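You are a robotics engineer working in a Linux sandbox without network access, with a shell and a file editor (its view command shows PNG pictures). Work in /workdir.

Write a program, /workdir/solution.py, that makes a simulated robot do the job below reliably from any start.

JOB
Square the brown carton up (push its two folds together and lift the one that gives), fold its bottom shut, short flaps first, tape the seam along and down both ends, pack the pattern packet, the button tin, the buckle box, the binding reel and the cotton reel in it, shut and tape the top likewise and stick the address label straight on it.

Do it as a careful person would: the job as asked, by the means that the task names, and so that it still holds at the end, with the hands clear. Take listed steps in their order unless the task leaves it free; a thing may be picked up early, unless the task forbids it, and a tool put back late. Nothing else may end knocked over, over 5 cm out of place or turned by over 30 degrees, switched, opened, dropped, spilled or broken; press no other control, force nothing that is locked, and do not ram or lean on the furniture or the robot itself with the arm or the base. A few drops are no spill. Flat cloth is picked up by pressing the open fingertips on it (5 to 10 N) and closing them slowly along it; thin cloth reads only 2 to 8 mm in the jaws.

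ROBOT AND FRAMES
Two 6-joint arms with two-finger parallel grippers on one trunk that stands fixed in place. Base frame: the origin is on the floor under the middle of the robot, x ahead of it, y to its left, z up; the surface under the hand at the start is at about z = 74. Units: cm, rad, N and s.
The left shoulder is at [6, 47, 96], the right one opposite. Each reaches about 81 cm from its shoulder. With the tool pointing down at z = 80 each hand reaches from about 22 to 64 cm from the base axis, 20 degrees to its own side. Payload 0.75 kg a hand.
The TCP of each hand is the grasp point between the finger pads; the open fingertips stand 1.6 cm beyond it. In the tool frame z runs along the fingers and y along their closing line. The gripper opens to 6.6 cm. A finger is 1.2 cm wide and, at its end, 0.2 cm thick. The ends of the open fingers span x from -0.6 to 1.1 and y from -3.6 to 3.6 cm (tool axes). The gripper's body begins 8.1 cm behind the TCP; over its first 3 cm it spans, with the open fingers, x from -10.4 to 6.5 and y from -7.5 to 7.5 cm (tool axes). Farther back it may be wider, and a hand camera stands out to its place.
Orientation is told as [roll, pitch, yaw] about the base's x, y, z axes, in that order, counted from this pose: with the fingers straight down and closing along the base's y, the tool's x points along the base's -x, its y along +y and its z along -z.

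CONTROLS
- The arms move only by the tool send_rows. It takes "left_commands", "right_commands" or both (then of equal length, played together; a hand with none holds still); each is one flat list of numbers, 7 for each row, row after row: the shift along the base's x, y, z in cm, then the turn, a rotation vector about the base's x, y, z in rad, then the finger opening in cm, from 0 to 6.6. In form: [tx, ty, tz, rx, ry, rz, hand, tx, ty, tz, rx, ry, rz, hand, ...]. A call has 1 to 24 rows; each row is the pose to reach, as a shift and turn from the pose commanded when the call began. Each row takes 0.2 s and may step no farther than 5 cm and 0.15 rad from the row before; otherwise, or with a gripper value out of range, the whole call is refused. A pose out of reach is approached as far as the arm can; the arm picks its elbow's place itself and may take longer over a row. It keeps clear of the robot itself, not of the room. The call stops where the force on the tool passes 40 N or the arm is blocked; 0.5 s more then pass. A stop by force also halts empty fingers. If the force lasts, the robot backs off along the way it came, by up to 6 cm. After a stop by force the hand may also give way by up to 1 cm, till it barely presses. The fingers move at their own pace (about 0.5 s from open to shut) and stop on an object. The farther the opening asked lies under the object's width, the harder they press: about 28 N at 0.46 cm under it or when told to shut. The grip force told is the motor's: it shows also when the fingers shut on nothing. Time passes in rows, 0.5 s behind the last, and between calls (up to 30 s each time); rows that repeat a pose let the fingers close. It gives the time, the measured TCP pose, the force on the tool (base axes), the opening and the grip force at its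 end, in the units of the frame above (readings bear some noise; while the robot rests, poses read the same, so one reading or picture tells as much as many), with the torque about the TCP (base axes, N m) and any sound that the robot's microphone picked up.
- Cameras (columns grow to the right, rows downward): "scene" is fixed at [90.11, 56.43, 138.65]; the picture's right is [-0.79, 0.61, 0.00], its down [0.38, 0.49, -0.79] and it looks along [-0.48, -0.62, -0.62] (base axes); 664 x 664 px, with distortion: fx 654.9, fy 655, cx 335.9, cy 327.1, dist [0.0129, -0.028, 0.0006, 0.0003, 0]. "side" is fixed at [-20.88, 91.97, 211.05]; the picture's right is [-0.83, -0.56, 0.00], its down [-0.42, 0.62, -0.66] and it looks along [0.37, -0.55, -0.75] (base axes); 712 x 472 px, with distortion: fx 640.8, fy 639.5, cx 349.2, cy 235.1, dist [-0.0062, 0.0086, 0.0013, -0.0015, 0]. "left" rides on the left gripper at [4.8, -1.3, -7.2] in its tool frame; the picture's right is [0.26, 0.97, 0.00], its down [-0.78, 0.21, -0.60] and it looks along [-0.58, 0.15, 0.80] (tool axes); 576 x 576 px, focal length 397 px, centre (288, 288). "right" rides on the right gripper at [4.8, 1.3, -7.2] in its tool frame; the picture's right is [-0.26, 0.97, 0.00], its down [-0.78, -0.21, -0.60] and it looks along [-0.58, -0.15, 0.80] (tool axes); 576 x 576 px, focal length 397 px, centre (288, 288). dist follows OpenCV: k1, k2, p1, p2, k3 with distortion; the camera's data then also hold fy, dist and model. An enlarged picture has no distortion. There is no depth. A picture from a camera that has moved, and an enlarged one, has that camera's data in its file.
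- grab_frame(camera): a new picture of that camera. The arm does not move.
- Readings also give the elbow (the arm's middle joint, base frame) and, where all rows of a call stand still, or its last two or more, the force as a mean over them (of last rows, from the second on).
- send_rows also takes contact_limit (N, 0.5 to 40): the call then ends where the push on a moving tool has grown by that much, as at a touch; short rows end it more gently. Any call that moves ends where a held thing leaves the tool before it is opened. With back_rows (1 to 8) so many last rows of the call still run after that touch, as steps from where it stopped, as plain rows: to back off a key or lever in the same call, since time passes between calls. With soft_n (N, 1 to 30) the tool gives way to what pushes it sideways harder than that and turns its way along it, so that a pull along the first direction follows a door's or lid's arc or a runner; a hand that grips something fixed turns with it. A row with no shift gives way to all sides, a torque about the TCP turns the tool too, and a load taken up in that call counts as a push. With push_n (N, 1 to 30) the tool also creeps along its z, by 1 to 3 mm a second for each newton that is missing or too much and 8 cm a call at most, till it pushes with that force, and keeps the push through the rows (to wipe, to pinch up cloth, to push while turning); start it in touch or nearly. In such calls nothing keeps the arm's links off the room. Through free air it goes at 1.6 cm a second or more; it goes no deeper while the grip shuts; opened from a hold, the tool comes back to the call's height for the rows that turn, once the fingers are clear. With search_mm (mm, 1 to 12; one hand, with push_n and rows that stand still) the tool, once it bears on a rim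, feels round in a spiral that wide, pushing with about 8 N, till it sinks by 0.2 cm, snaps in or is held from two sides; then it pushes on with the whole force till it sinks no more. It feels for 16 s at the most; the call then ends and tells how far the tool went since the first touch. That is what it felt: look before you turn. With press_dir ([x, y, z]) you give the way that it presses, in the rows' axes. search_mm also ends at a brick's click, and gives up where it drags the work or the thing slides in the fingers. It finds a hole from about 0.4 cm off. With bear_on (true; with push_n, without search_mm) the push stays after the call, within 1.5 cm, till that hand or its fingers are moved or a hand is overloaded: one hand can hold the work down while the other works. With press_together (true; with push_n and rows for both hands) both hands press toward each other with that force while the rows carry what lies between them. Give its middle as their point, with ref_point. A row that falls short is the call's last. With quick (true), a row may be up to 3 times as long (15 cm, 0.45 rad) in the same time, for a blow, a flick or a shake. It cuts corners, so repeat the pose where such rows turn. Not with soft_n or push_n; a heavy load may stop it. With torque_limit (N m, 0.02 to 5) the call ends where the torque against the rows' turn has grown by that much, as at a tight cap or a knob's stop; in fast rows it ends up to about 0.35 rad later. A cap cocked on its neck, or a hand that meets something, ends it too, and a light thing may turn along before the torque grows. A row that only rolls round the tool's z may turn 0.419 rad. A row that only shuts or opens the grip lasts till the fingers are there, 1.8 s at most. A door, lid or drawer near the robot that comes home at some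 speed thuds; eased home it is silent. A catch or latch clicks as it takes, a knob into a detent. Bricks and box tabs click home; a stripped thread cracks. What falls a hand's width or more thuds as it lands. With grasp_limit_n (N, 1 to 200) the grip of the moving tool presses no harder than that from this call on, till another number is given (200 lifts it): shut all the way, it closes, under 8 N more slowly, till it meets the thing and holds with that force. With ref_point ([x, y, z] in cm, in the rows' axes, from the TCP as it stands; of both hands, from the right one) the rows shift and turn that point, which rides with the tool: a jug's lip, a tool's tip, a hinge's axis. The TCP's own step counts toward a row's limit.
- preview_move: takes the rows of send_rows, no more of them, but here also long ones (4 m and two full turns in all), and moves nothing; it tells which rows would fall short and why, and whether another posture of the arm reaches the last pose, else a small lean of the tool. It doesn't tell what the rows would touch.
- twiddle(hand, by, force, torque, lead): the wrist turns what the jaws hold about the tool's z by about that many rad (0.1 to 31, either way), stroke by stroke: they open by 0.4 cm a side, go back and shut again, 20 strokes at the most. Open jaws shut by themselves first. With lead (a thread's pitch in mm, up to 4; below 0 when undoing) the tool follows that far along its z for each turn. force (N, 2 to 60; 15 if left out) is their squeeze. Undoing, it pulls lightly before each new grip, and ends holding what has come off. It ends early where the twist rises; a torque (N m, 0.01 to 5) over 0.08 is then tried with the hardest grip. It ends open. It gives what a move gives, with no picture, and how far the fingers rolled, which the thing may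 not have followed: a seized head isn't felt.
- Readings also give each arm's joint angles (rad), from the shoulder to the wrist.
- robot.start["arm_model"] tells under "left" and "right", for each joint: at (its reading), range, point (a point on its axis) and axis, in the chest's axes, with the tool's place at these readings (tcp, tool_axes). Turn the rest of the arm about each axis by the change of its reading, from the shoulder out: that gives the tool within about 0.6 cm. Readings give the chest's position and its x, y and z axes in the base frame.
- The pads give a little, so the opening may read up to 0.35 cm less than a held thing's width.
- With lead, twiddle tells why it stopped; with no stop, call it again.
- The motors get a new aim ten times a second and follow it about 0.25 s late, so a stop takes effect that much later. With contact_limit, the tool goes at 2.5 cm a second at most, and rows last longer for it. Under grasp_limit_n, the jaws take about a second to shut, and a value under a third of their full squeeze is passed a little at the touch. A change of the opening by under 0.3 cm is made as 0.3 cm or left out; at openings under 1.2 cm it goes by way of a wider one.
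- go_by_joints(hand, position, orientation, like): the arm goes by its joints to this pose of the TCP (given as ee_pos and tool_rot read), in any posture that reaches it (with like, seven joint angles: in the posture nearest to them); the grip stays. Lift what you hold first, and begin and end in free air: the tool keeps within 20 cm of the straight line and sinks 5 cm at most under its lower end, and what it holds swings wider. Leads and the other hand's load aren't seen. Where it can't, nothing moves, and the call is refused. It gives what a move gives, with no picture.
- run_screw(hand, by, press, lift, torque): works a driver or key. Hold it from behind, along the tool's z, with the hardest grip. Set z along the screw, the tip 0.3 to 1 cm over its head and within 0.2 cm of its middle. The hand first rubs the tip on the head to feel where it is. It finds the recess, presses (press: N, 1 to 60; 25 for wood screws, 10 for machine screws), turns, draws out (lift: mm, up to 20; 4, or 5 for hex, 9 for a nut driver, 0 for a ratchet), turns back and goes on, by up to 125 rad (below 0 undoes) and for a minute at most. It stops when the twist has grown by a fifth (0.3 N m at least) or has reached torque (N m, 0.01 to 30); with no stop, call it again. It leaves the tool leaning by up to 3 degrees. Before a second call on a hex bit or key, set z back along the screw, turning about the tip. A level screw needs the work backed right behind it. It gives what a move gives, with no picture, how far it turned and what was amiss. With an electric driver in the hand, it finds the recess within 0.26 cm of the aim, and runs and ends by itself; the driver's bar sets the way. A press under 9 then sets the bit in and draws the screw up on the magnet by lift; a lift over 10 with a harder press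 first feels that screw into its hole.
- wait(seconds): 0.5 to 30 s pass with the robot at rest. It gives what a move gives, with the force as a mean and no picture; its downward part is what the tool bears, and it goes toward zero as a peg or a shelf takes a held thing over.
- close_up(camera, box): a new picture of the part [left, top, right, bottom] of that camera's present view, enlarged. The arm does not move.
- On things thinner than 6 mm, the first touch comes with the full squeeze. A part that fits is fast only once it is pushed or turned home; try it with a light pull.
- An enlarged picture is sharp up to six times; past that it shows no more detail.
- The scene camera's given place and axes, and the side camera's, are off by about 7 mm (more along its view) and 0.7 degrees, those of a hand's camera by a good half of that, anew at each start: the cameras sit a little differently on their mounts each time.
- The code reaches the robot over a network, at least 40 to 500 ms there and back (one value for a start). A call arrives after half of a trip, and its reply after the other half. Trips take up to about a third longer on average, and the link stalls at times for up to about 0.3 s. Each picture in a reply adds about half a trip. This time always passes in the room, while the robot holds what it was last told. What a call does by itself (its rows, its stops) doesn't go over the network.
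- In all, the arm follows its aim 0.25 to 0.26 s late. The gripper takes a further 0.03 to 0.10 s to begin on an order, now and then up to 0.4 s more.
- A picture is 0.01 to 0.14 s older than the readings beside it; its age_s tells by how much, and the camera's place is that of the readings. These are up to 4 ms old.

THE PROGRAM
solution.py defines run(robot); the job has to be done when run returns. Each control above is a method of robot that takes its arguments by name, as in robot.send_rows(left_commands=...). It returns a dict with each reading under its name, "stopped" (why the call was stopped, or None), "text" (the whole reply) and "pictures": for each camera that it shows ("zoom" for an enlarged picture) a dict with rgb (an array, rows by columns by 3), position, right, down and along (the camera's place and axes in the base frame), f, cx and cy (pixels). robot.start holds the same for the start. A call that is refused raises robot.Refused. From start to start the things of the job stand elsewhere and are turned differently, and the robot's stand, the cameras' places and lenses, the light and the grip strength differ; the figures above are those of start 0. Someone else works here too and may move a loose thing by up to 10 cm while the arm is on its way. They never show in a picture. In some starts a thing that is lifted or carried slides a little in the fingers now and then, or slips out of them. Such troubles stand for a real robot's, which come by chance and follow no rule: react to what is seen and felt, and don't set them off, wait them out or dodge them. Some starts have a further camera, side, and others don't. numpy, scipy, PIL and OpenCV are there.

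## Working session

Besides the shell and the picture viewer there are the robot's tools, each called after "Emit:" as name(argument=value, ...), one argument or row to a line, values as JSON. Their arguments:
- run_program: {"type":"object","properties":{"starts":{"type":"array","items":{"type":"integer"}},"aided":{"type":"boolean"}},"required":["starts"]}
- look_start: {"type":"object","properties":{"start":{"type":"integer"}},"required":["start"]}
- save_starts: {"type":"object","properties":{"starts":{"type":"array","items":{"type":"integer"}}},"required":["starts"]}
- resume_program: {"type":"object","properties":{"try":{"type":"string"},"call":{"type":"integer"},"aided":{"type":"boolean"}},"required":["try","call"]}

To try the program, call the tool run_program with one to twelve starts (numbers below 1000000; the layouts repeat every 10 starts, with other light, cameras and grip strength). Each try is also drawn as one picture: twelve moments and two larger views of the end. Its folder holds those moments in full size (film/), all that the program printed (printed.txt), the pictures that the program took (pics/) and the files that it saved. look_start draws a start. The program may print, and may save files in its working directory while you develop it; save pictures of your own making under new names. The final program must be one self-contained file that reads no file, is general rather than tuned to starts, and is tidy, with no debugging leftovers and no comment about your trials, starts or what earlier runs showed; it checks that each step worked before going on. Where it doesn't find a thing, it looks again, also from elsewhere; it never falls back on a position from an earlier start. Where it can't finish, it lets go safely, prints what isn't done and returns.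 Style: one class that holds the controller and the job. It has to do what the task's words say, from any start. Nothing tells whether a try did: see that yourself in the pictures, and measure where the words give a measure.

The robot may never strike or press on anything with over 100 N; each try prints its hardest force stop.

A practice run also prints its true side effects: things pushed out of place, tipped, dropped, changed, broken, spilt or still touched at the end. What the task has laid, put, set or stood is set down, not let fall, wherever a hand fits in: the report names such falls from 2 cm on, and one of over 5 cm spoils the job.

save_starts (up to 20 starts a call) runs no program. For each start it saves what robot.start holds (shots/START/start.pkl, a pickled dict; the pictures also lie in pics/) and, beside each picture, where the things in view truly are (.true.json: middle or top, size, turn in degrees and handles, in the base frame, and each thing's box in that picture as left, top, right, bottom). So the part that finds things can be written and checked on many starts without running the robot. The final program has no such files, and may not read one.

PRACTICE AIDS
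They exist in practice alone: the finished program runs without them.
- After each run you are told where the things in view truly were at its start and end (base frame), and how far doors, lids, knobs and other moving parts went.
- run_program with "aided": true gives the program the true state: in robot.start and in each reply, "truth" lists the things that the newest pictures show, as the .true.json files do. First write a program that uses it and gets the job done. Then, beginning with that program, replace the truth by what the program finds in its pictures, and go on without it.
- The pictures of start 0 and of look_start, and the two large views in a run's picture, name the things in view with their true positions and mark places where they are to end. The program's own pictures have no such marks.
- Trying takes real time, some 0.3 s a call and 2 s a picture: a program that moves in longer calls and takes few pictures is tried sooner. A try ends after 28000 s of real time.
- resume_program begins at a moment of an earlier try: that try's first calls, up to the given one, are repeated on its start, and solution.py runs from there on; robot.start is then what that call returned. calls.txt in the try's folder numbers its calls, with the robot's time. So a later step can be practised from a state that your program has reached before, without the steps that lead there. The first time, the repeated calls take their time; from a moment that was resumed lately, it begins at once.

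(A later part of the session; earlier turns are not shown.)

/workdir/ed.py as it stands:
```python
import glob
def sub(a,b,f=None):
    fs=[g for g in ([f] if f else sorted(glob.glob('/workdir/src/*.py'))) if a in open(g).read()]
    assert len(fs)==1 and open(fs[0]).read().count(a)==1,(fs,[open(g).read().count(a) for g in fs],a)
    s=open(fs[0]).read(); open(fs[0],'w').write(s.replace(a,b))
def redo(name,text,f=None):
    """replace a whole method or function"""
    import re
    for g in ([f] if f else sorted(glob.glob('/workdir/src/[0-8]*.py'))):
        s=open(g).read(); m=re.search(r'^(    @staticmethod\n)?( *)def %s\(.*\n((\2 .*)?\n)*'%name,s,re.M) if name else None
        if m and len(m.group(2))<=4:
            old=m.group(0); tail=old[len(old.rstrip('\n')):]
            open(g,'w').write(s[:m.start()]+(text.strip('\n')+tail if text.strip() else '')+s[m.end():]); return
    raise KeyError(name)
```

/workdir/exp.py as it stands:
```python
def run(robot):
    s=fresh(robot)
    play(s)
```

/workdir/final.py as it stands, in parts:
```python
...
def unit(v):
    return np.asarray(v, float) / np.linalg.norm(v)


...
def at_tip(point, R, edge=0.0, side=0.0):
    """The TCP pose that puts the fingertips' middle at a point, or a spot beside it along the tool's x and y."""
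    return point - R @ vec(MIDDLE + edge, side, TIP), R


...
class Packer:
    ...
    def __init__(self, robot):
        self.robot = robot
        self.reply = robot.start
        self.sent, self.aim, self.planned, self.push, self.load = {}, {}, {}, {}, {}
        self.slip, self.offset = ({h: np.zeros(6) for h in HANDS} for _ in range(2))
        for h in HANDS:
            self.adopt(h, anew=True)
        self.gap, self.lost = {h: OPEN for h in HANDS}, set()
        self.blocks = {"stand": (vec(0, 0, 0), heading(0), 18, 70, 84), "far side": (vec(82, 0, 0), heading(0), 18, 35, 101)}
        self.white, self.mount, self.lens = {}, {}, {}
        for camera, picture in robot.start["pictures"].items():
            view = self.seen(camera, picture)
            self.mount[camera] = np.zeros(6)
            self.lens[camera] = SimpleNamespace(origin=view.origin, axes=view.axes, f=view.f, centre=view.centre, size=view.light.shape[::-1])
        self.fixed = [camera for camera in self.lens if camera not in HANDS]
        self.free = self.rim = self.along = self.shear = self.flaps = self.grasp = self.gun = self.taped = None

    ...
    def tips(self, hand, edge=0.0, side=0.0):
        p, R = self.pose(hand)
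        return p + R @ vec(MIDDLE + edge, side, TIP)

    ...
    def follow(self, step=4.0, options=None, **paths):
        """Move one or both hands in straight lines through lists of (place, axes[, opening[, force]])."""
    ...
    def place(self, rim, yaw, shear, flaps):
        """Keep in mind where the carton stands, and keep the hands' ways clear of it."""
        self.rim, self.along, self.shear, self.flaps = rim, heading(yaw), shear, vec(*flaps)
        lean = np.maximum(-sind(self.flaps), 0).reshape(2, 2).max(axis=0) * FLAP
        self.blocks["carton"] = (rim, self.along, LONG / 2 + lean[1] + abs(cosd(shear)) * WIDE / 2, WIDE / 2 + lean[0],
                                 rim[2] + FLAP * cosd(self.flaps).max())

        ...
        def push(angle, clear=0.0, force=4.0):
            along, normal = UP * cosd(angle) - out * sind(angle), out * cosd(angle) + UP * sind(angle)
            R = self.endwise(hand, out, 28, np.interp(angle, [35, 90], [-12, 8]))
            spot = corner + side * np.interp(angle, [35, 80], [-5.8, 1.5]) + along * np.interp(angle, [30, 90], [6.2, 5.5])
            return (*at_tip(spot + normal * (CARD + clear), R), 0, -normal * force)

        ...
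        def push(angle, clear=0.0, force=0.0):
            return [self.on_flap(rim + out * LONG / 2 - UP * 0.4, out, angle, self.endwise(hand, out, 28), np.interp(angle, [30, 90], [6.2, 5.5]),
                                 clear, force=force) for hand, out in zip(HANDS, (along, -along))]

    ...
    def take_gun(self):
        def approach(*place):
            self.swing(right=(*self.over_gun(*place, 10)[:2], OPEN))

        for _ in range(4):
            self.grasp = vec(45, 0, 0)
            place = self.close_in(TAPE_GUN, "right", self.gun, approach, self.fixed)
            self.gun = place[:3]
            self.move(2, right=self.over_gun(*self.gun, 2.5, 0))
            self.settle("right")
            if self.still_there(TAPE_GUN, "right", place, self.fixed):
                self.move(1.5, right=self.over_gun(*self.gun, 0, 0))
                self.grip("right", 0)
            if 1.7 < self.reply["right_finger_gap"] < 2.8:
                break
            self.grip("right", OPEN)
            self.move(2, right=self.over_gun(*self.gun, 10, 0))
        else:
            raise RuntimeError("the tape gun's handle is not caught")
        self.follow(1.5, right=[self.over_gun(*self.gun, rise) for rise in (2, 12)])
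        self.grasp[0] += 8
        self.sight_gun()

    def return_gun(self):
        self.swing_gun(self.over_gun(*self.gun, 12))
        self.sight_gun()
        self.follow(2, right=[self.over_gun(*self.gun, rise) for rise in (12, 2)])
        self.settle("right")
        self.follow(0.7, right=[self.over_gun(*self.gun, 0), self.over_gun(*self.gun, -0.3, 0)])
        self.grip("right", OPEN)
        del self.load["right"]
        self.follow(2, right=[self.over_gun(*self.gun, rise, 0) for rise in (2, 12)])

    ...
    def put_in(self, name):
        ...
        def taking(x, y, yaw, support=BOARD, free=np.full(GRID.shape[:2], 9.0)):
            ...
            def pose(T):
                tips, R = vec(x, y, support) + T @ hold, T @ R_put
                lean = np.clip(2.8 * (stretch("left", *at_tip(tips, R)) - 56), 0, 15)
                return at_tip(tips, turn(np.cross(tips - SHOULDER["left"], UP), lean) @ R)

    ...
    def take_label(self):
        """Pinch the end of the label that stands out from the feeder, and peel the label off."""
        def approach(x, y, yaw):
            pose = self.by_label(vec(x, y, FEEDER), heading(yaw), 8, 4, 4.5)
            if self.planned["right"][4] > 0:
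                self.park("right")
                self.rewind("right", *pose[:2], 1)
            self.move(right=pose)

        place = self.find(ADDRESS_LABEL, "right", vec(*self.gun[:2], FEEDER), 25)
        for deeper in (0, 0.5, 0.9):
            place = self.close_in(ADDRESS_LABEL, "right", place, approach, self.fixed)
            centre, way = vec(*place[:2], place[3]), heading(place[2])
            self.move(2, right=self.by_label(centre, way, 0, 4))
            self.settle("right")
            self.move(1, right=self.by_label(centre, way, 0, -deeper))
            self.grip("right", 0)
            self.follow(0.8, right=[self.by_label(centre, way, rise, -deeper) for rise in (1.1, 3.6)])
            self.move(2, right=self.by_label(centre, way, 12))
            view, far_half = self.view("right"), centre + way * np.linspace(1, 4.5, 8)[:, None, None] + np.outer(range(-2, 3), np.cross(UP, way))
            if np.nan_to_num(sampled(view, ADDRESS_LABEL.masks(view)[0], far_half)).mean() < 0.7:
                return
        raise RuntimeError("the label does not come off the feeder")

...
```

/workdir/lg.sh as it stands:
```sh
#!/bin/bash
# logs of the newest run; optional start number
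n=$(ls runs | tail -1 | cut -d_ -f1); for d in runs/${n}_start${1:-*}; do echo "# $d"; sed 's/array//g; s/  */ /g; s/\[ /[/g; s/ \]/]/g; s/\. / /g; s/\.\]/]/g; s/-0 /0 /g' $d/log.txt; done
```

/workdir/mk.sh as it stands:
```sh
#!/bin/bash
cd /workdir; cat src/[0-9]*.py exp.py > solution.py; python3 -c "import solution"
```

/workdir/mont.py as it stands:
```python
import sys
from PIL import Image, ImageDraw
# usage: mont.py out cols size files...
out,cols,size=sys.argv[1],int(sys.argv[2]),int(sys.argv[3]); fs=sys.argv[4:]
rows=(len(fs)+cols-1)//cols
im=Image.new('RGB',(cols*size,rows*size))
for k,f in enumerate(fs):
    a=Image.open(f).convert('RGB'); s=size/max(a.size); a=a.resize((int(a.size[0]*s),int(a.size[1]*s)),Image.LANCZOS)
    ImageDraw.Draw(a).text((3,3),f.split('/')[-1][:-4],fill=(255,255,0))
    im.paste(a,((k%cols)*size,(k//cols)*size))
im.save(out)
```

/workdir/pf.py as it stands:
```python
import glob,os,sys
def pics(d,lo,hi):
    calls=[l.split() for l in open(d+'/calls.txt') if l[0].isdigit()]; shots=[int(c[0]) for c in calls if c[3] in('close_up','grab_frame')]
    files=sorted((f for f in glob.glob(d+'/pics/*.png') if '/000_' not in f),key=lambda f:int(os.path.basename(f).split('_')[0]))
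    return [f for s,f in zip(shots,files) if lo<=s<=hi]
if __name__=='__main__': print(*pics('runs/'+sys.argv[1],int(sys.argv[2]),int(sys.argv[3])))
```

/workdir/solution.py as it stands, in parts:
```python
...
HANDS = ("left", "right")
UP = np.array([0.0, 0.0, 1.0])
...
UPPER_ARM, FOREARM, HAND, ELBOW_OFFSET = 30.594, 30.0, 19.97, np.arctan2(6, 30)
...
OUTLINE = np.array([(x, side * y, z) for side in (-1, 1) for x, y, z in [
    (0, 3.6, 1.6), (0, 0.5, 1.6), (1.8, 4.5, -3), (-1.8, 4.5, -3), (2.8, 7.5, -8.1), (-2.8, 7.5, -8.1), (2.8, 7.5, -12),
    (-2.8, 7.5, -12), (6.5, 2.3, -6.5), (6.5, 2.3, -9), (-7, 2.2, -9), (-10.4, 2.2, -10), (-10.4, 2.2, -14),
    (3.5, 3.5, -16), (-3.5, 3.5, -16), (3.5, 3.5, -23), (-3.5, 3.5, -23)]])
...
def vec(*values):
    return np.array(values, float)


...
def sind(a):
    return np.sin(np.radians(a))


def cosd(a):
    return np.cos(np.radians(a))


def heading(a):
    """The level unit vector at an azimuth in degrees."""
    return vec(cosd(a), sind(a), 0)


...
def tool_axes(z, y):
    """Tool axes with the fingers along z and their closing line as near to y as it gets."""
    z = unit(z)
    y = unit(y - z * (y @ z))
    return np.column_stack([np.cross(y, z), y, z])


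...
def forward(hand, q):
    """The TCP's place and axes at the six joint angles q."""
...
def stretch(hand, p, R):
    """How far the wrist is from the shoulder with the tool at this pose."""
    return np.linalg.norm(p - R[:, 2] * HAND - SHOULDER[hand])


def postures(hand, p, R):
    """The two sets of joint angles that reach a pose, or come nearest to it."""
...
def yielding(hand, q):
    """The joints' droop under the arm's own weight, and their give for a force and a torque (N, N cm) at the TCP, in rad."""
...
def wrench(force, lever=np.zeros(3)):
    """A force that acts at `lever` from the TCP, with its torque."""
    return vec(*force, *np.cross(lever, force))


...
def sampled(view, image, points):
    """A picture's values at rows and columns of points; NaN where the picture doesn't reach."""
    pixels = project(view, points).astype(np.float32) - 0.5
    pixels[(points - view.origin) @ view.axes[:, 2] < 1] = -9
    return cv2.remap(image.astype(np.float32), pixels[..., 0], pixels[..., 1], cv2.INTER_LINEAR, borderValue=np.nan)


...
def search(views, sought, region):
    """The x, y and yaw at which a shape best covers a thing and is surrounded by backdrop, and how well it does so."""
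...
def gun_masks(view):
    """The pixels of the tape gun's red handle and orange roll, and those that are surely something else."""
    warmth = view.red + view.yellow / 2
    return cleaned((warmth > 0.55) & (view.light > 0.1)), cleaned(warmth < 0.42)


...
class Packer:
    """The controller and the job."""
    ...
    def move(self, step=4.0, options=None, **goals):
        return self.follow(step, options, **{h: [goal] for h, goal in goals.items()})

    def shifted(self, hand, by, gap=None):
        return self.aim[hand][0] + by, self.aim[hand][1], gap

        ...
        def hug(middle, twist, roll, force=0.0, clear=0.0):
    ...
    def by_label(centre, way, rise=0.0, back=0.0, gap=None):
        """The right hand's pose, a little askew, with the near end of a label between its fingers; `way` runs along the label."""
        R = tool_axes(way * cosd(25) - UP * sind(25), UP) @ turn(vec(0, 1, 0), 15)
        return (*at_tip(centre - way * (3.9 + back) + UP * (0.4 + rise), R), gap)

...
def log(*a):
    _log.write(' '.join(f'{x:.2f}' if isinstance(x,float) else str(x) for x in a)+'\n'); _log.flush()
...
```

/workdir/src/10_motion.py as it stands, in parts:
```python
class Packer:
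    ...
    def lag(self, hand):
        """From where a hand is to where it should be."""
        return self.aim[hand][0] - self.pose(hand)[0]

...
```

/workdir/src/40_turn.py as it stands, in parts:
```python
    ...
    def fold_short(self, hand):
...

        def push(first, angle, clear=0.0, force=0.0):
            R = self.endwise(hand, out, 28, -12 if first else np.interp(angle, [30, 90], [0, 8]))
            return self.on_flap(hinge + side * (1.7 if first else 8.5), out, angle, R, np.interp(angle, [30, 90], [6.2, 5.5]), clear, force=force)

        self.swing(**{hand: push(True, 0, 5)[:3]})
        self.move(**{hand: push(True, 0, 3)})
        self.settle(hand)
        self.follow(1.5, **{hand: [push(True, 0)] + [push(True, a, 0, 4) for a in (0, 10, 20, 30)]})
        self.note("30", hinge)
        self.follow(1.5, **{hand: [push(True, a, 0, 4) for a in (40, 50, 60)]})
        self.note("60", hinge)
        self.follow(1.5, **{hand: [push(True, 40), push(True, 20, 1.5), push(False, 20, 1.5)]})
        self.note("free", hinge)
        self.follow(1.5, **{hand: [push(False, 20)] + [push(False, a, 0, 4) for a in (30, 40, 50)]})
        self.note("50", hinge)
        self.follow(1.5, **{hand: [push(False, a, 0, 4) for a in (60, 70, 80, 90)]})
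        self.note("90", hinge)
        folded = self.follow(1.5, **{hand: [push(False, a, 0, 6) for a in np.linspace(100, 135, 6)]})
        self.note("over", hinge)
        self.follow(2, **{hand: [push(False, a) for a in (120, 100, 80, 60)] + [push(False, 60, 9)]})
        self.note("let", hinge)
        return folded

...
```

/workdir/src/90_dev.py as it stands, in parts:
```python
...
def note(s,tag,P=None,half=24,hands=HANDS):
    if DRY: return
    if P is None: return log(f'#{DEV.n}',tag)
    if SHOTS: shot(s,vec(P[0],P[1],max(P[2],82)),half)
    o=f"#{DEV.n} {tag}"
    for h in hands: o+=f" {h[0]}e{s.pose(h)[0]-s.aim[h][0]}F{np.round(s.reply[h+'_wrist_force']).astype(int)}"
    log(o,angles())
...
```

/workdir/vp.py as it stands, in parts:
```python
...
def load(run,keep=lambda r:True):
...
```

View /workdir/runs/075_start220/film.png

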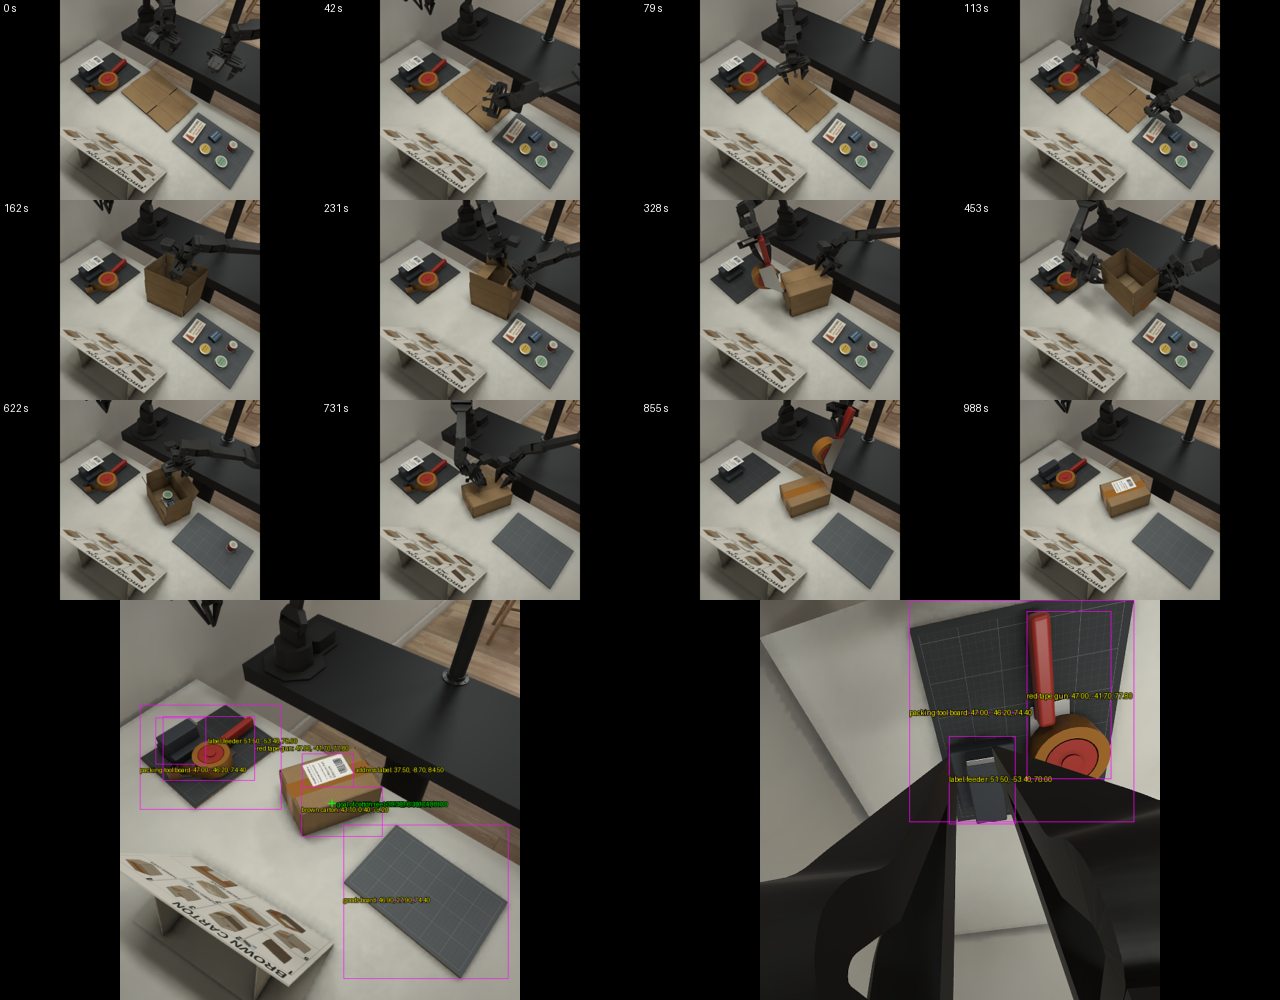

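```bash
cd /workdir && export PYTHONPATH=/workdir:$PYTHONPATH; sed -n 1500,1508p solution.py | cut -c1-170; for s in 210 220; do ./lg.sh $s | sed -n '/turn the carton over/,/pack the goods/p' | grep -v MOVED | cut -c1-210; done; grep -h "^25[6-8] " runs/075_start220/calls.txt | cut -c1-400; grep -l "turn_over" runs/0[67]*/log.txt; python3 mont.py v/m.png 4 400 $(python3 pf.py 075_start220 250 262)
```

```text
        self.both([hug(high, swivel[0], roll, 12) for roll in np.arange(7.5, 181, 7.5)])
        self.both([hug(high + (end + UP * 2 - high) * f, np.interp(f, [0, 1], swivel), 180, 12) for f in (0.3, 0.6, 1)], 2.5)
        self.note("low", end)
        self.both([hug(end - UP * 0.5, swivel[1], 180, 12), hug(end - UP * 0.5, swivel[1], 180, 0), hug(end + UP, swivel[1], 180, 0, 4)], 0.8)
        self.both([hug(end + UP * 12, swivel[1], 180, 0, 4.5)])
        self.note("down", end)
        self.place(vec(*place, TABLE + HIGH + 0.2), yaw, 90, [0] * 4)
        self.park(*HANDS)
        self.sight(hands=HANDS, slack=3)
== #241 turn the carton over t362 real834
#247 before le[0.1 0 0]F[-4 4 4] re[-0.1 0 -0.2]F[1 0 3] th=87 B[l90 r90] C[39 -4.9 86.6] y151
#249 hug le[0.1 -0.3 0]F[-11 16 5] re[0 0 -0.2]F[14 -8 -4] th=87 B[l90 r90] C[37 -5.6 86.6] y155
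#251 up le[0 -0.4 0.2]F[-8 9 -6] re[-0.1 -0.1 -0.4]F[6 -11 -6] th=87 B[l90 r90] C[38.3 -4.3 96.2] y156
#255 low le[0.5 -0.1 0.2]F[-7 17 4] re[-0.1 -0.1 -0.2]F[7 -10 2] th=87 B[l90 r90] C[36.3 -4.9 80.8] y85
 !! #256 turn_over:1503 left hand out of reach, approached as far as the arm can:row 10 (row 10: the arm would meet the robot's bod
#258 down le[0.8 -0.6 -0.4]F[0 0 -4] re[-0.3 0.1 -0.3]F[0 0 -5] th=87 B[r90] C[36.5 -5 79.2] y86
#264 fit [36.2 -5.4 85.4 87.6 0.6 0.8 0.9 1.5] v2 0.02 L89 
== #264 pack the goods t403 real955
== #242 turn the carton over t424 real955
#248 before le[0.2 0.1 0.1]F[-4 4 3] re[-0.4 0 -0.5]F[-8 -2 1] th=87 B[l90 r90] C[39 -6 86.6] y150
#250 hug le[0.2 0 0.1]F[-13 19 3] re[0.1 0.3 -0.2]F[7 -11 -1] th=87 B[l90 r90] C[37.3 -6.5 86.6] y155
#252 up le[0 -0.1 -0.2]F[-8 11 -6] re[-0.2 0.1 -0.4]F[6 -12 -5] th=87 B[l90 r90] C[38.2 -4.2 96.1] y157
#256 low le[0.6 0.1 0.2]F[-8 19 4] re[-0.3 -0.1 -0.3]F[8 -11 2] th=87 B[l90 r90] C[36.4 -4.9 80.6] y85
 !! #257 turn_over:1503 left hand out of reach, approached as far as the arm can:row 9 (row 9: the arm would meet the robot's body;
 !! #258 turn_over:1504 left hand out of reach, approached as far as the arm can:row 1 (row 1: the arm would meet the robot's body;
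#259 down le[0 0 0]F[3 -5 -7] re[0 0 0]F[-2 0 -4] th=87 B[l90] C[36.3 -5.1 79.2] y85
#265 fit [41.7 -4.4 63.7 87.5 1.7 0.9 1.3 1.6] v2 0.00 L91 
== #265 pack the goods t469 real1087
256 455.2 s close_up
257 458.0 s send_rows
258 459.0 s send_rows
runs/065_start117/log.txt
runs/070_start173/log.txt
runs/071_start190/log.txt
runs/075_start210/log.txt
runs/075_start220/log.txt
```

View /workdir/v/m.png

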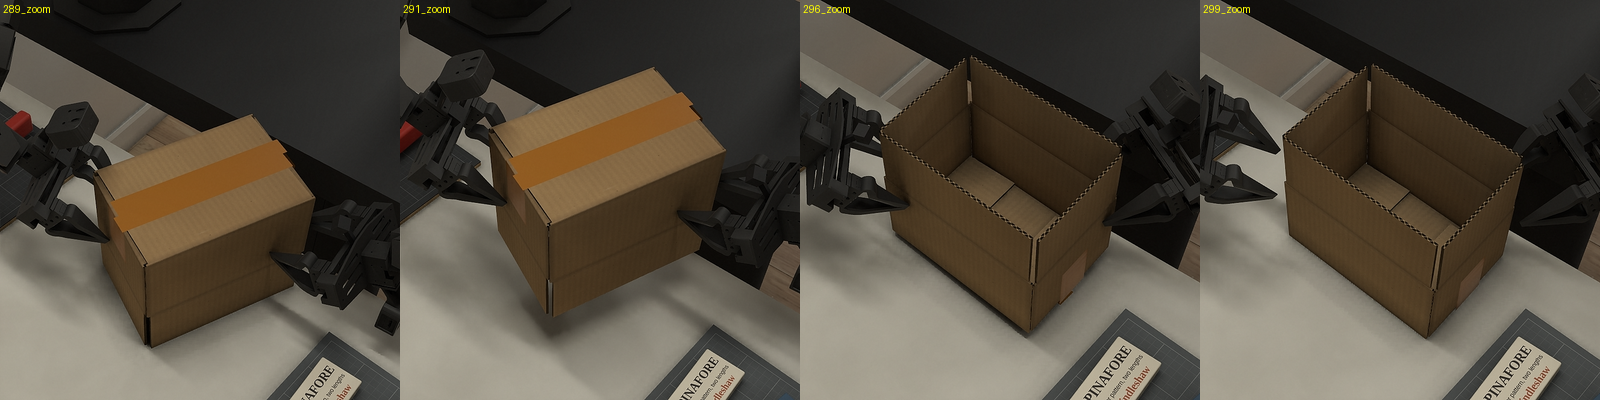

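```bash
cd /workdir && export PYTHONPATH=/workdir:$PYTHONPATH; cat > /tmp/e.py <<'E'
from ed import *
sub('''hug(end + UP, swivel[1], 180, 0, 4)], 0.8)
''','''hug(end, swivel[1], 180, 0, 2)], 0.8)
        self.move(2, **{h: self.shifted(h, UP * 7) for h in HANDS})
''')
E
python3 /tmp/e.py; ./mk.sh; ./lg.sh 202 | sed -n '/stick the label/,$p' | grep -v MOVED | cut -c1-200; python3 - <<'E'
import solution as m, numpy as np
from solution import *
np.set_printoptions(precision=2,suppress=True,linewidth=200)
for x,y,yaw in [(42.4,-40,-5),(46,-55.2,-1),(54.8,-41.4,4),(47,-39.5,1),(40,-47,0),(38,-47,0)]:
    for rise,back in ((8,4),(0,4),(0,0),(12,0)):
        p,R,_=Packer.by_label(vec(x,y,82.4),heading(yaw),rise,back)
        print(x,y,rise,back,'wrist',p-R[:,2]*HAND,'w',round(stretch('right',p,R),1),postures('right',p,R)[1],'low',(p+OUTLINE@R.T)[np.argsort((p+OUTLINE@R.T)[:,2])[:1]])
E
grep -h "take_label" runs/0[67]*/log.txt | cut -c1-200; grep -l "take_label" runs/0[67]*/log.txt
```

```text
== #514 stick the label on t759 real1826
#516 search address label [42.5 -40 -10] 0.42
#523 fit [42.7 -39.6 -5 82.5] v3 0.02 L48 address label err[0.3 0.4 0.1] yaw -95.0
 !! #524 take_label:1647 right hand out of reach, approached as far as the arm can:row 4 (row 4: the arm would meet the robot's body;
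#527 shut re[-0.2 0 0.7]F[-7 -1 3] th=89 B[b90] T[f90 b90 l90 r90] C[39.6 -6.2 79.2] y149
#530 lifted white 0.00
#532 fit [39.8 -5.7 148.2 88.6 90 90 92.4 90] v2 0.04 L49 err[0.1 0.5 0 -0.6 -0.2] th=89 B[b90] T[f90 b90 r90] C[39.6 -6.2 79.2] y149
#539 laid le[-0.1 -0.1 0.1]F[1 1 15] re[-0.1 0.2 0]F[1 -1 1] th=89 B[l90] T[f90 b90 l90 r90] C[39.7 -6.1 79.2] y149
#541 backed le[-0.1 -0.2 0.2]F[1 2 16] re[0 0.1 0.1]F[-1 -9 3] th=89 B[b90] T[f90 b90 l90 r90] C[39.7 -6.2 79.2] y149
#543 off le[-0.1 -0.2 0.2]F[0 2 16] re[0.1 0.1 -0.2]F[0 0 -5] th=89 B[f90 b90] T[f90 b90 l90 r90] C[39.6 -6.2 79.2] y149
#550 fit [39.8 -5.7 148.6 87.9 90 90 91.5 90] v2 0.06 L51 
#558 dabbed le[-0.2 0 -0.2]F[0 -1 -4] th=89 B[f90 l90] T[f90 b90 l90 r90] C[39.7 -6.4 79.2] y150
#563 fit [38.4 -8.6 -31.4 84.5] v3 0.00 L89 address label err[0.2 0.3 0] yaw -122.0
== #563 end t831 real1983
42.4 -40 8 4 wrist [ 15.29 -43.61  99.56] w 10.5 [ 0.35 -0.31  2.99  0.21 -0.69  1.59] low [[ 33.07 -39.56  87.49]]
42.4 -40 0 4 wrist [ 15.29 -43.61  91.56] w 10.8 [ 0.35  0.46  2.98  0.14 -1.44  1.73] low [[ 33.07 -39.56  79.49]]
42.4 -40 0 0 wrist [ 19.28 -43.96  91.56] w 14.3 [ 0.23  0.4   2.86  0.02 -1.27  1.69] low [[ 37.06 -39.91  79.49]]
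42.4 -40 12 0 wrist [ 19.28 -43.96 103.56] w 15.6 [ 0.23 -0.41  2.82  0.06 -0.42  1.65] low [[ 37.06 -39.91  91.49]]
46 -55.2 8 4 wrist [ 19.21 -60.69  99.56] w 19.4 [-0.8  -0.03  2.69 -1.33 -0.97  2.21] low [[ 36.66 -55.41  87.49]]
46 -55.2 0 4 wrist [ 19.21 -60.69  91.56] w 19.5 [-0.8   0.39  2.68 -1.1  -1.12  1.76] low [[ 36.66 -55.41  79.49]]
46 -55.2 0 0 wrist [ 23.21 -60.76  91.56] w 22.5 [-0.67  0.41  2.58 -1.01 -1.06  1.84] low [[ 40.66 -55.48  79.49]]
46 -55.2 12 0 wrist [ 23.21 -60.76 103.56] w 23.3 [-0.67 -0.11  2.55 -1.38 -0.85  2.46] low [[ 40.66 -55.48  91.49]]
54.8 -41.4 8 4 wrist [ 28.59 -49.21  99.56] w 23.0 [-0.1   0.06  2.56 -0.67 -0.7   2.03] low [[ 45.52 -42.43  87.49]]
54.8 -41.4 0 4 wrist [ 28.59 -49.21  91.56] w 23.1 [-0.1   0.41  2.56 -0.5  -0.99  1.78] low [[ 45.52 -42.43  79.49]]
54.8 -41.4 0 0 wrist [ 32.58 -48.93  91.56] w 27.0 [-0.07  0.45  2.41 -0.51 -0.9   1.84] low [[ 49.51 -42.15  79.49]]
54.8 -41.4 12 0 wrist [ 32.58 -48.93 103.56] w 27.7 [-0.07  0.02  2.39 -0.83 -0.54  2.26] low [[ 49.51 -42.15  91.49]]
47 -39.5 8 4 wrist [ 20.42 -45.92  99.56] w 14.9 [ 0.07 -0.15  2.84 -0.32 -0.72  1.84] low [[ 37.68 -40.04  87.49]]
47 -39.5 0 4 wrist [ 20.42 -45.92  91.56] w 15.1 [ 0.07  0.39  2.83 -0.22 -1.23  1.67] low [[ 37.68 -40.04  79.49]]
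47 -39.5 0 0 wrist [ 24.42 -45.85  91.56] w 19.0 [ 0.06  0.39  2.7  -0.25 -1.1   1.71] low [[ 41.68 -39.97  79.49]]
47 -39.5 12 0 wrist [ 24.42 -45.85 103.56] w 19.9 [ 0.06 -0.22  2.67 -0.48 -0.49  2.02] low [[ 41.68 -39.97  91.49]]
40 -47 8 4 wrist [ 13.31 -52.96  99.56] w 10.1 [-0.68 -0.33  3.01 -1.22 -0.93  2.18] low [[ 30.67 -47.38  87.49]]
40 -47 0 4 wrist [ 13.31 -52.96  91.56] w 10.4 [-0.68  0.47  2.99 -0.88 -1.35  1.42] low [[ 30.67 -47.38  79.49]]
40 -47 0 0 wrist [ 17.31 -52.96  91.56] w 13.5 [-0.49  0.4   2.89 -0.73 -1.26  1.58] low [[ 34.67 -47.38  79.49]]
40 -47 12 0 wrist [ 17.31 -52.96 103.56] w 14.9 [-0.49 -0.45  2.84 -1.26 -0.73  2.47] low [[ 34.67 -47.38  91.49]]
38 -47 8 4 wrist [ 11.31 -52.96  99.56] w 8.7 [-0.84 -0.41  3.05 -1.39 -1.    2.23] low [[ 28.67 -47.38  87.49]]
38 -47 0 4 wrist [ 11.31 -52.96  91.56] w 9.1 [-0.84  0.53  3.04 -1.01 -1.36  1.3 ] low [[ 28.67 -47.38  79.49]]
38 -47 0 0 wrist [ 15.31 -52.96  91.56] w 11.9 [-0.57  0.43  2.94 -0.8  -1.31  1.51] low [[ 32.67 -47.38  79.49]]
38 -47 12 0 wrist [ 15.31 -52.96 103.56] w 13.4 [-0.57 -0.53  2.89 -1.37 -0.78  2.55] low [[ 32.67 -47.38  91.49]]
TROUBLE stick the label on Trouble('the address label cannot be made out from close by') ['label:1463', 'take_label:1450', 'close_in:757']
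  !! #511 take_label:1594  right hand out of reach, approached as far as the arm can:row 4 (row 4: the arm would meet the robot's body;
  !! #520 take_label:1594  right hand out of reach, approached as far as the arm can:row 4 (row 4: the arm would meet the robot's body;
  !! #499 take_label:1582  right hand out of reach, approached as far as the arm can:row 4 (row 4: the arm would meet the robot's body;
  !! #523 take_label:1623  right hand out of reach, approached as far as the arm can:row 4 (row 4: the arm would meet the robot's body;
  !! #501 take_label:1631  right hand out of reach, approached as far as the arm can:row 5 (row 5: the arm would meet the robot's body;
  !! #524 take_label:1647  right hand out of reach, approached as far as the arm can:row 4 (row 4: the arm would meet the robot's body;
runs/065_start119/log.txt
runs/068_start122/log.txt
runs/068_start132/log.txt
runs/070_start172/log.txt
runs/071_start182/log.txt
runs/072_start192/log.txt
runs/075_start202/log.txt
```

```bash
cd /workdir && export PYTHONPATH=/workdir:$PYTHONPATH; cat > t74.py <<'E'
from vp import *
import re,sys
from solution import vec,UP,heading
for d in sorted(glob.glob('runs/075_*')+glob.glob('runs/072_*')):
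    L=open(d+'/log.txt').read(); a=re.search(r'== #(\d+) turn the carton',L); b=re.search(r'== #(\d+) pack the',L)
    if not b: continue
    a,b=int(a[1]),int(b[1])
    R=load(d[5:],lambda r:r['tag']=='shape' and (a-14<r['n']<=a or r['n']==b) and len(r['x'])==8)
    out=d[5:]
    for r in R:
        pts=vec(*r['x'][:2],74+10.1+7.5+0.35)+np.arange(-8,9)[:,None,None]*heading(r['x'][2])
        out+='  '+' '.join(f"{np.nanmedian(m.sampled(v,v.red+v.yellow/2,pts)):.2f}/{np.nan_to_num(m.sampled(v,m.gun_masks(v)[0],pts)).mean():.1f}" for v in r['views'])+' |'
    print(out)
E
python3 t74.py 2>&1 | grep -v Warn
```

```text
072_start187  0.79/1.0 0.58/0.5 |  0.43/0.0 0.29/0.0 |
072_start191  0.69/1.0 0.54/0.5 |  0.67/0.4 0.29/0.0 |
072_start192  0.82/1.0 0.44/0.2 |  0.41/0.0 0.28/0.0 |
072_start194  0.75/1.0 0.25/0.0 |  0.39/0.0 0.29/0.0 |
072_start195  0.79/1.0 0.32/0.1 |  0.48/0.0 0.27/0.0 |
072_start196  0.76/1.0 0.33/0.0 |  0.64/0.6 0.29/0.0 |
072_start197  0.76/1.0 0.42/0.2 |  0.40/0.0 0.26/0.0 |
072_start198  0.79/1.0 0.48/0.4 |  0.41/0.0 0.26/0.0 |
072_start199  0.78/1.0 0.33/0.1 |  0.33/0.0 0.31/0.0 |
072_start201  0.66/1.0 0.33/0.0 |  0.44/0.0 0.30/0.0 |
075_start193  0.79/1.0 0.08/0.0 |  0.43/0.0 0.31/0.0 |
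075_start202  0.87/1.0 0.67/0.8 |  0.45/0.0 0.28/0.0 |
075_start203  0.77/1.0 0.60/0.6 |  0.68/0.5 0.32/0.0 |
075_start204  0.81/1.0 0.26/0.0 |  0.42/0.0 0.29/0.0 |
075_start205  0.10/0.0 0.55/0.5 |  0.33/0.0 0.32/0.0 |
075_start206  0.69/1.0 0.26/0.0 |  0.39/0.0 0.28/0.0 |
075_start207  0.66/1.0 0.55/0.4 |  0.42/0.0 0.27/0.0 |
075_start208  0.80/1.0 0.21/0.0 |  0.38/0.0 0.28/0.0 |
075_start209  0.74/1.0 0.57/0.5 |  0.43/0.0 0.28/0.0 |
075_start210  0.79/1.0 0.65/0.8 |  0.39/0.0 0.29/0.0 |
075_start211  0.81/1.0 0.24/0.0 |  0.46/0.0 0.31/0.0 |
075_start220  0.82/1.0 0.36/0.1 |  0.42/0.1 0.29/0.0 |
```

```bash
cd /workdir && export PYTHONPATH=/workdir:$PYTHONPATH; python3 - <<'E'
import re,glob,numpy as np, solution as m
from solution import *
np.set_printoptions(precision=2,suppress=True)
D=[]
for f in glob.glob('runs/0[67]*/log.txt'):
    g=re.search(r' low le\[([^\]]*)\]F\[[^\]]*\] re\[([^\]]*)\]',open(f).read())
    if g: D.append(np.array(g[1].split(),float)-np.array(g[2].split(),float))
D=np.array(D); d=heading(124)
print(len(D),np.sort(D@d)[[0,1,2,-1]])
# how far the hands would come together with nothing between them
tot=0
for h,s,t in (('left',1,25),('right',-1,40)):
    R=tool_axes(-heading(135)*s*cosd(t)-UP*sind(t),np.cross(heading(135),UP)); q=postures(h,vec(38,-2,81.6)+d*s*12,R)[0]; give=yielding(h,q)[1]
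    tot+=(forward(h,q+give@wrench(-d*s*12))[0]-forward(h,q)[0])@d*s
print(tot)
E
```

```text
73 [-0.97 -0.78 -0.75 -0.06]
-5.455098601186613
```

```bash
cd /workdir && export PYTHONPATH=/workdir:$PYTHONPATH; cat > /tmp/e.py <<'E'
from ed import *
sub('''        self.note("low", end)
''','''        self.note("low", end)
        if (self.lag("left") - self.lag("right")) @ unit(self.tips("left") - self.tips("right")) > 3:
            raise RuntimeError("the carton has slipped from between the hands")
''')
sub('''                lean = np.clip(2.8 * (stretch("left", *at_tip(tips, R)) - 56), 0, 15)
''','''                lean = np.interp(stretch("left", *at_tip(tips, R)), [56, 61.4, 64, 68], [0, 15, 15, 27])
''')
sub('''            self.move(2, right=self.by_label(centre, way, 0, 4))
''','''            self.move(2, right=self.by_label(centre, way, 0, 3.2))
''')
sub('''        self.follow(1.5, **{hand: [push(True, 0)] + [push(True, a, 0, 4) for a in (0, 10, 20, 30)]})
        self.note("30", hinge)
        self.follow(1.5, **{hand: [push(True, a, 0, 4) for a in (40, 50, 60)]})
''','''        self.follow(1.5, **{hand: [push(True, 0)] + [push(True, a, 0, 4) for a in range(0, 61, 10)]})
''')
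sub('''        self.follow(1.5, **{hand: [push(False, 20)] + [push(False, a, 0, 4) for a in (30, 40, 50)]})
        self.note("50", hinge)
        self.follow(1.5, **{hand: [push(False, a, 0, 4) for a in (60, 70, 80, 90)]})
''','''        self.follow(1.5, **{hand: [push(False, 20)] + [push(False, a, 0, 4) for a in range(30, 91, 10)]})
''')
sub('''            self.gun = place[:3]
''','''            self.gun = place[:3]
            if self.rest is None or np.linalg.norm((self.gun - self.rest)[:2]) > 4.5:
                self.rest = self.gun
''')
sub('''    def return_gun(self):
''','''    def return_gun(self):
        """Lay the gun down where it was first taken from."""
        self.gun = self.rest
''')
sub('self.gun = self.taped = None','self.gun = self.rest = self.taped = None')
E
python3 /tmp/e.py; ./mk.sh; cat fin.py; python3 fin.py; awk 'length>120' final.py | wc -l; wc -l final.py
```

```text
# builds final.py from src (dev lines stripped) and lints it
import glob,re,ast,collections
text=''.join(open(f).read() for f in sorted(glob.glob('/workdir/src/[0-8]*.py')))
text=''.join(l for l in text.splitlines(True) if not re.match(r'\s*self\.(note|rolled|kept)\(',l))
text+='\n\ndef run(robot):\n    Packer(robot).work()\n'
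open('/workdir/final.py','w').write(text); tree=ast.parse(text)
used=collections.Counter(n.id for n in ast.walk(tree) if isinstance(n,ast.Name) and isinstance(n.ctx,ast.Load))
used.update(n.attr for n in ast.walk(tree) if isinstance(n,ast.Attribute) and isinstance(n.ctx,ast.Load))
for n in ast.walk(tree):
    if isinstance(n,ast.FunctionDef):
        if not used[n.name] and n.name not in('run','__init__'): print('unused def',n.name)
        loads={m.id for m in ast.walk(n) if isinstance(m,ast.Name) and isinstance(m.ctx,ast.Load)}
        for m in ast.walk(n):
            name=m.id if isinstance(m,ast.Name) and isinstance(m.ctx,ast.Store) else m.arg if isinstance(m,ast.arg) else None
            if name and name not in loads and name not in('_','self'): print('unused',name,'in',n.name,m.lineno)
    if isinstance(n,(ast.Import,ast.ImportFrom)):
        for a in n.names:
            if not used[a.asname or a.name]: print('unused import',a.name)
    if isinstance(n,ast.Attribute) and isinstance(n.ctx,ast.Store) and not used[n.attr]: print('unused attr',n.attr)
for n in tree.body:
    if isinstance(n,ast.Assign):
        for m in ast.walk(n):
            if isinstance(m,ast.Name) and isinstance(m.ctx,ast.Store) and not used[m.id]: print('unused const',m.id)
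print(len(text.splitlines()),'lines;',sum(len(l)>120 for l in text.splitlines()),'over 120')
unused gap in drive 607
1704 lines; 110 over 120
110
1704 final.py
```

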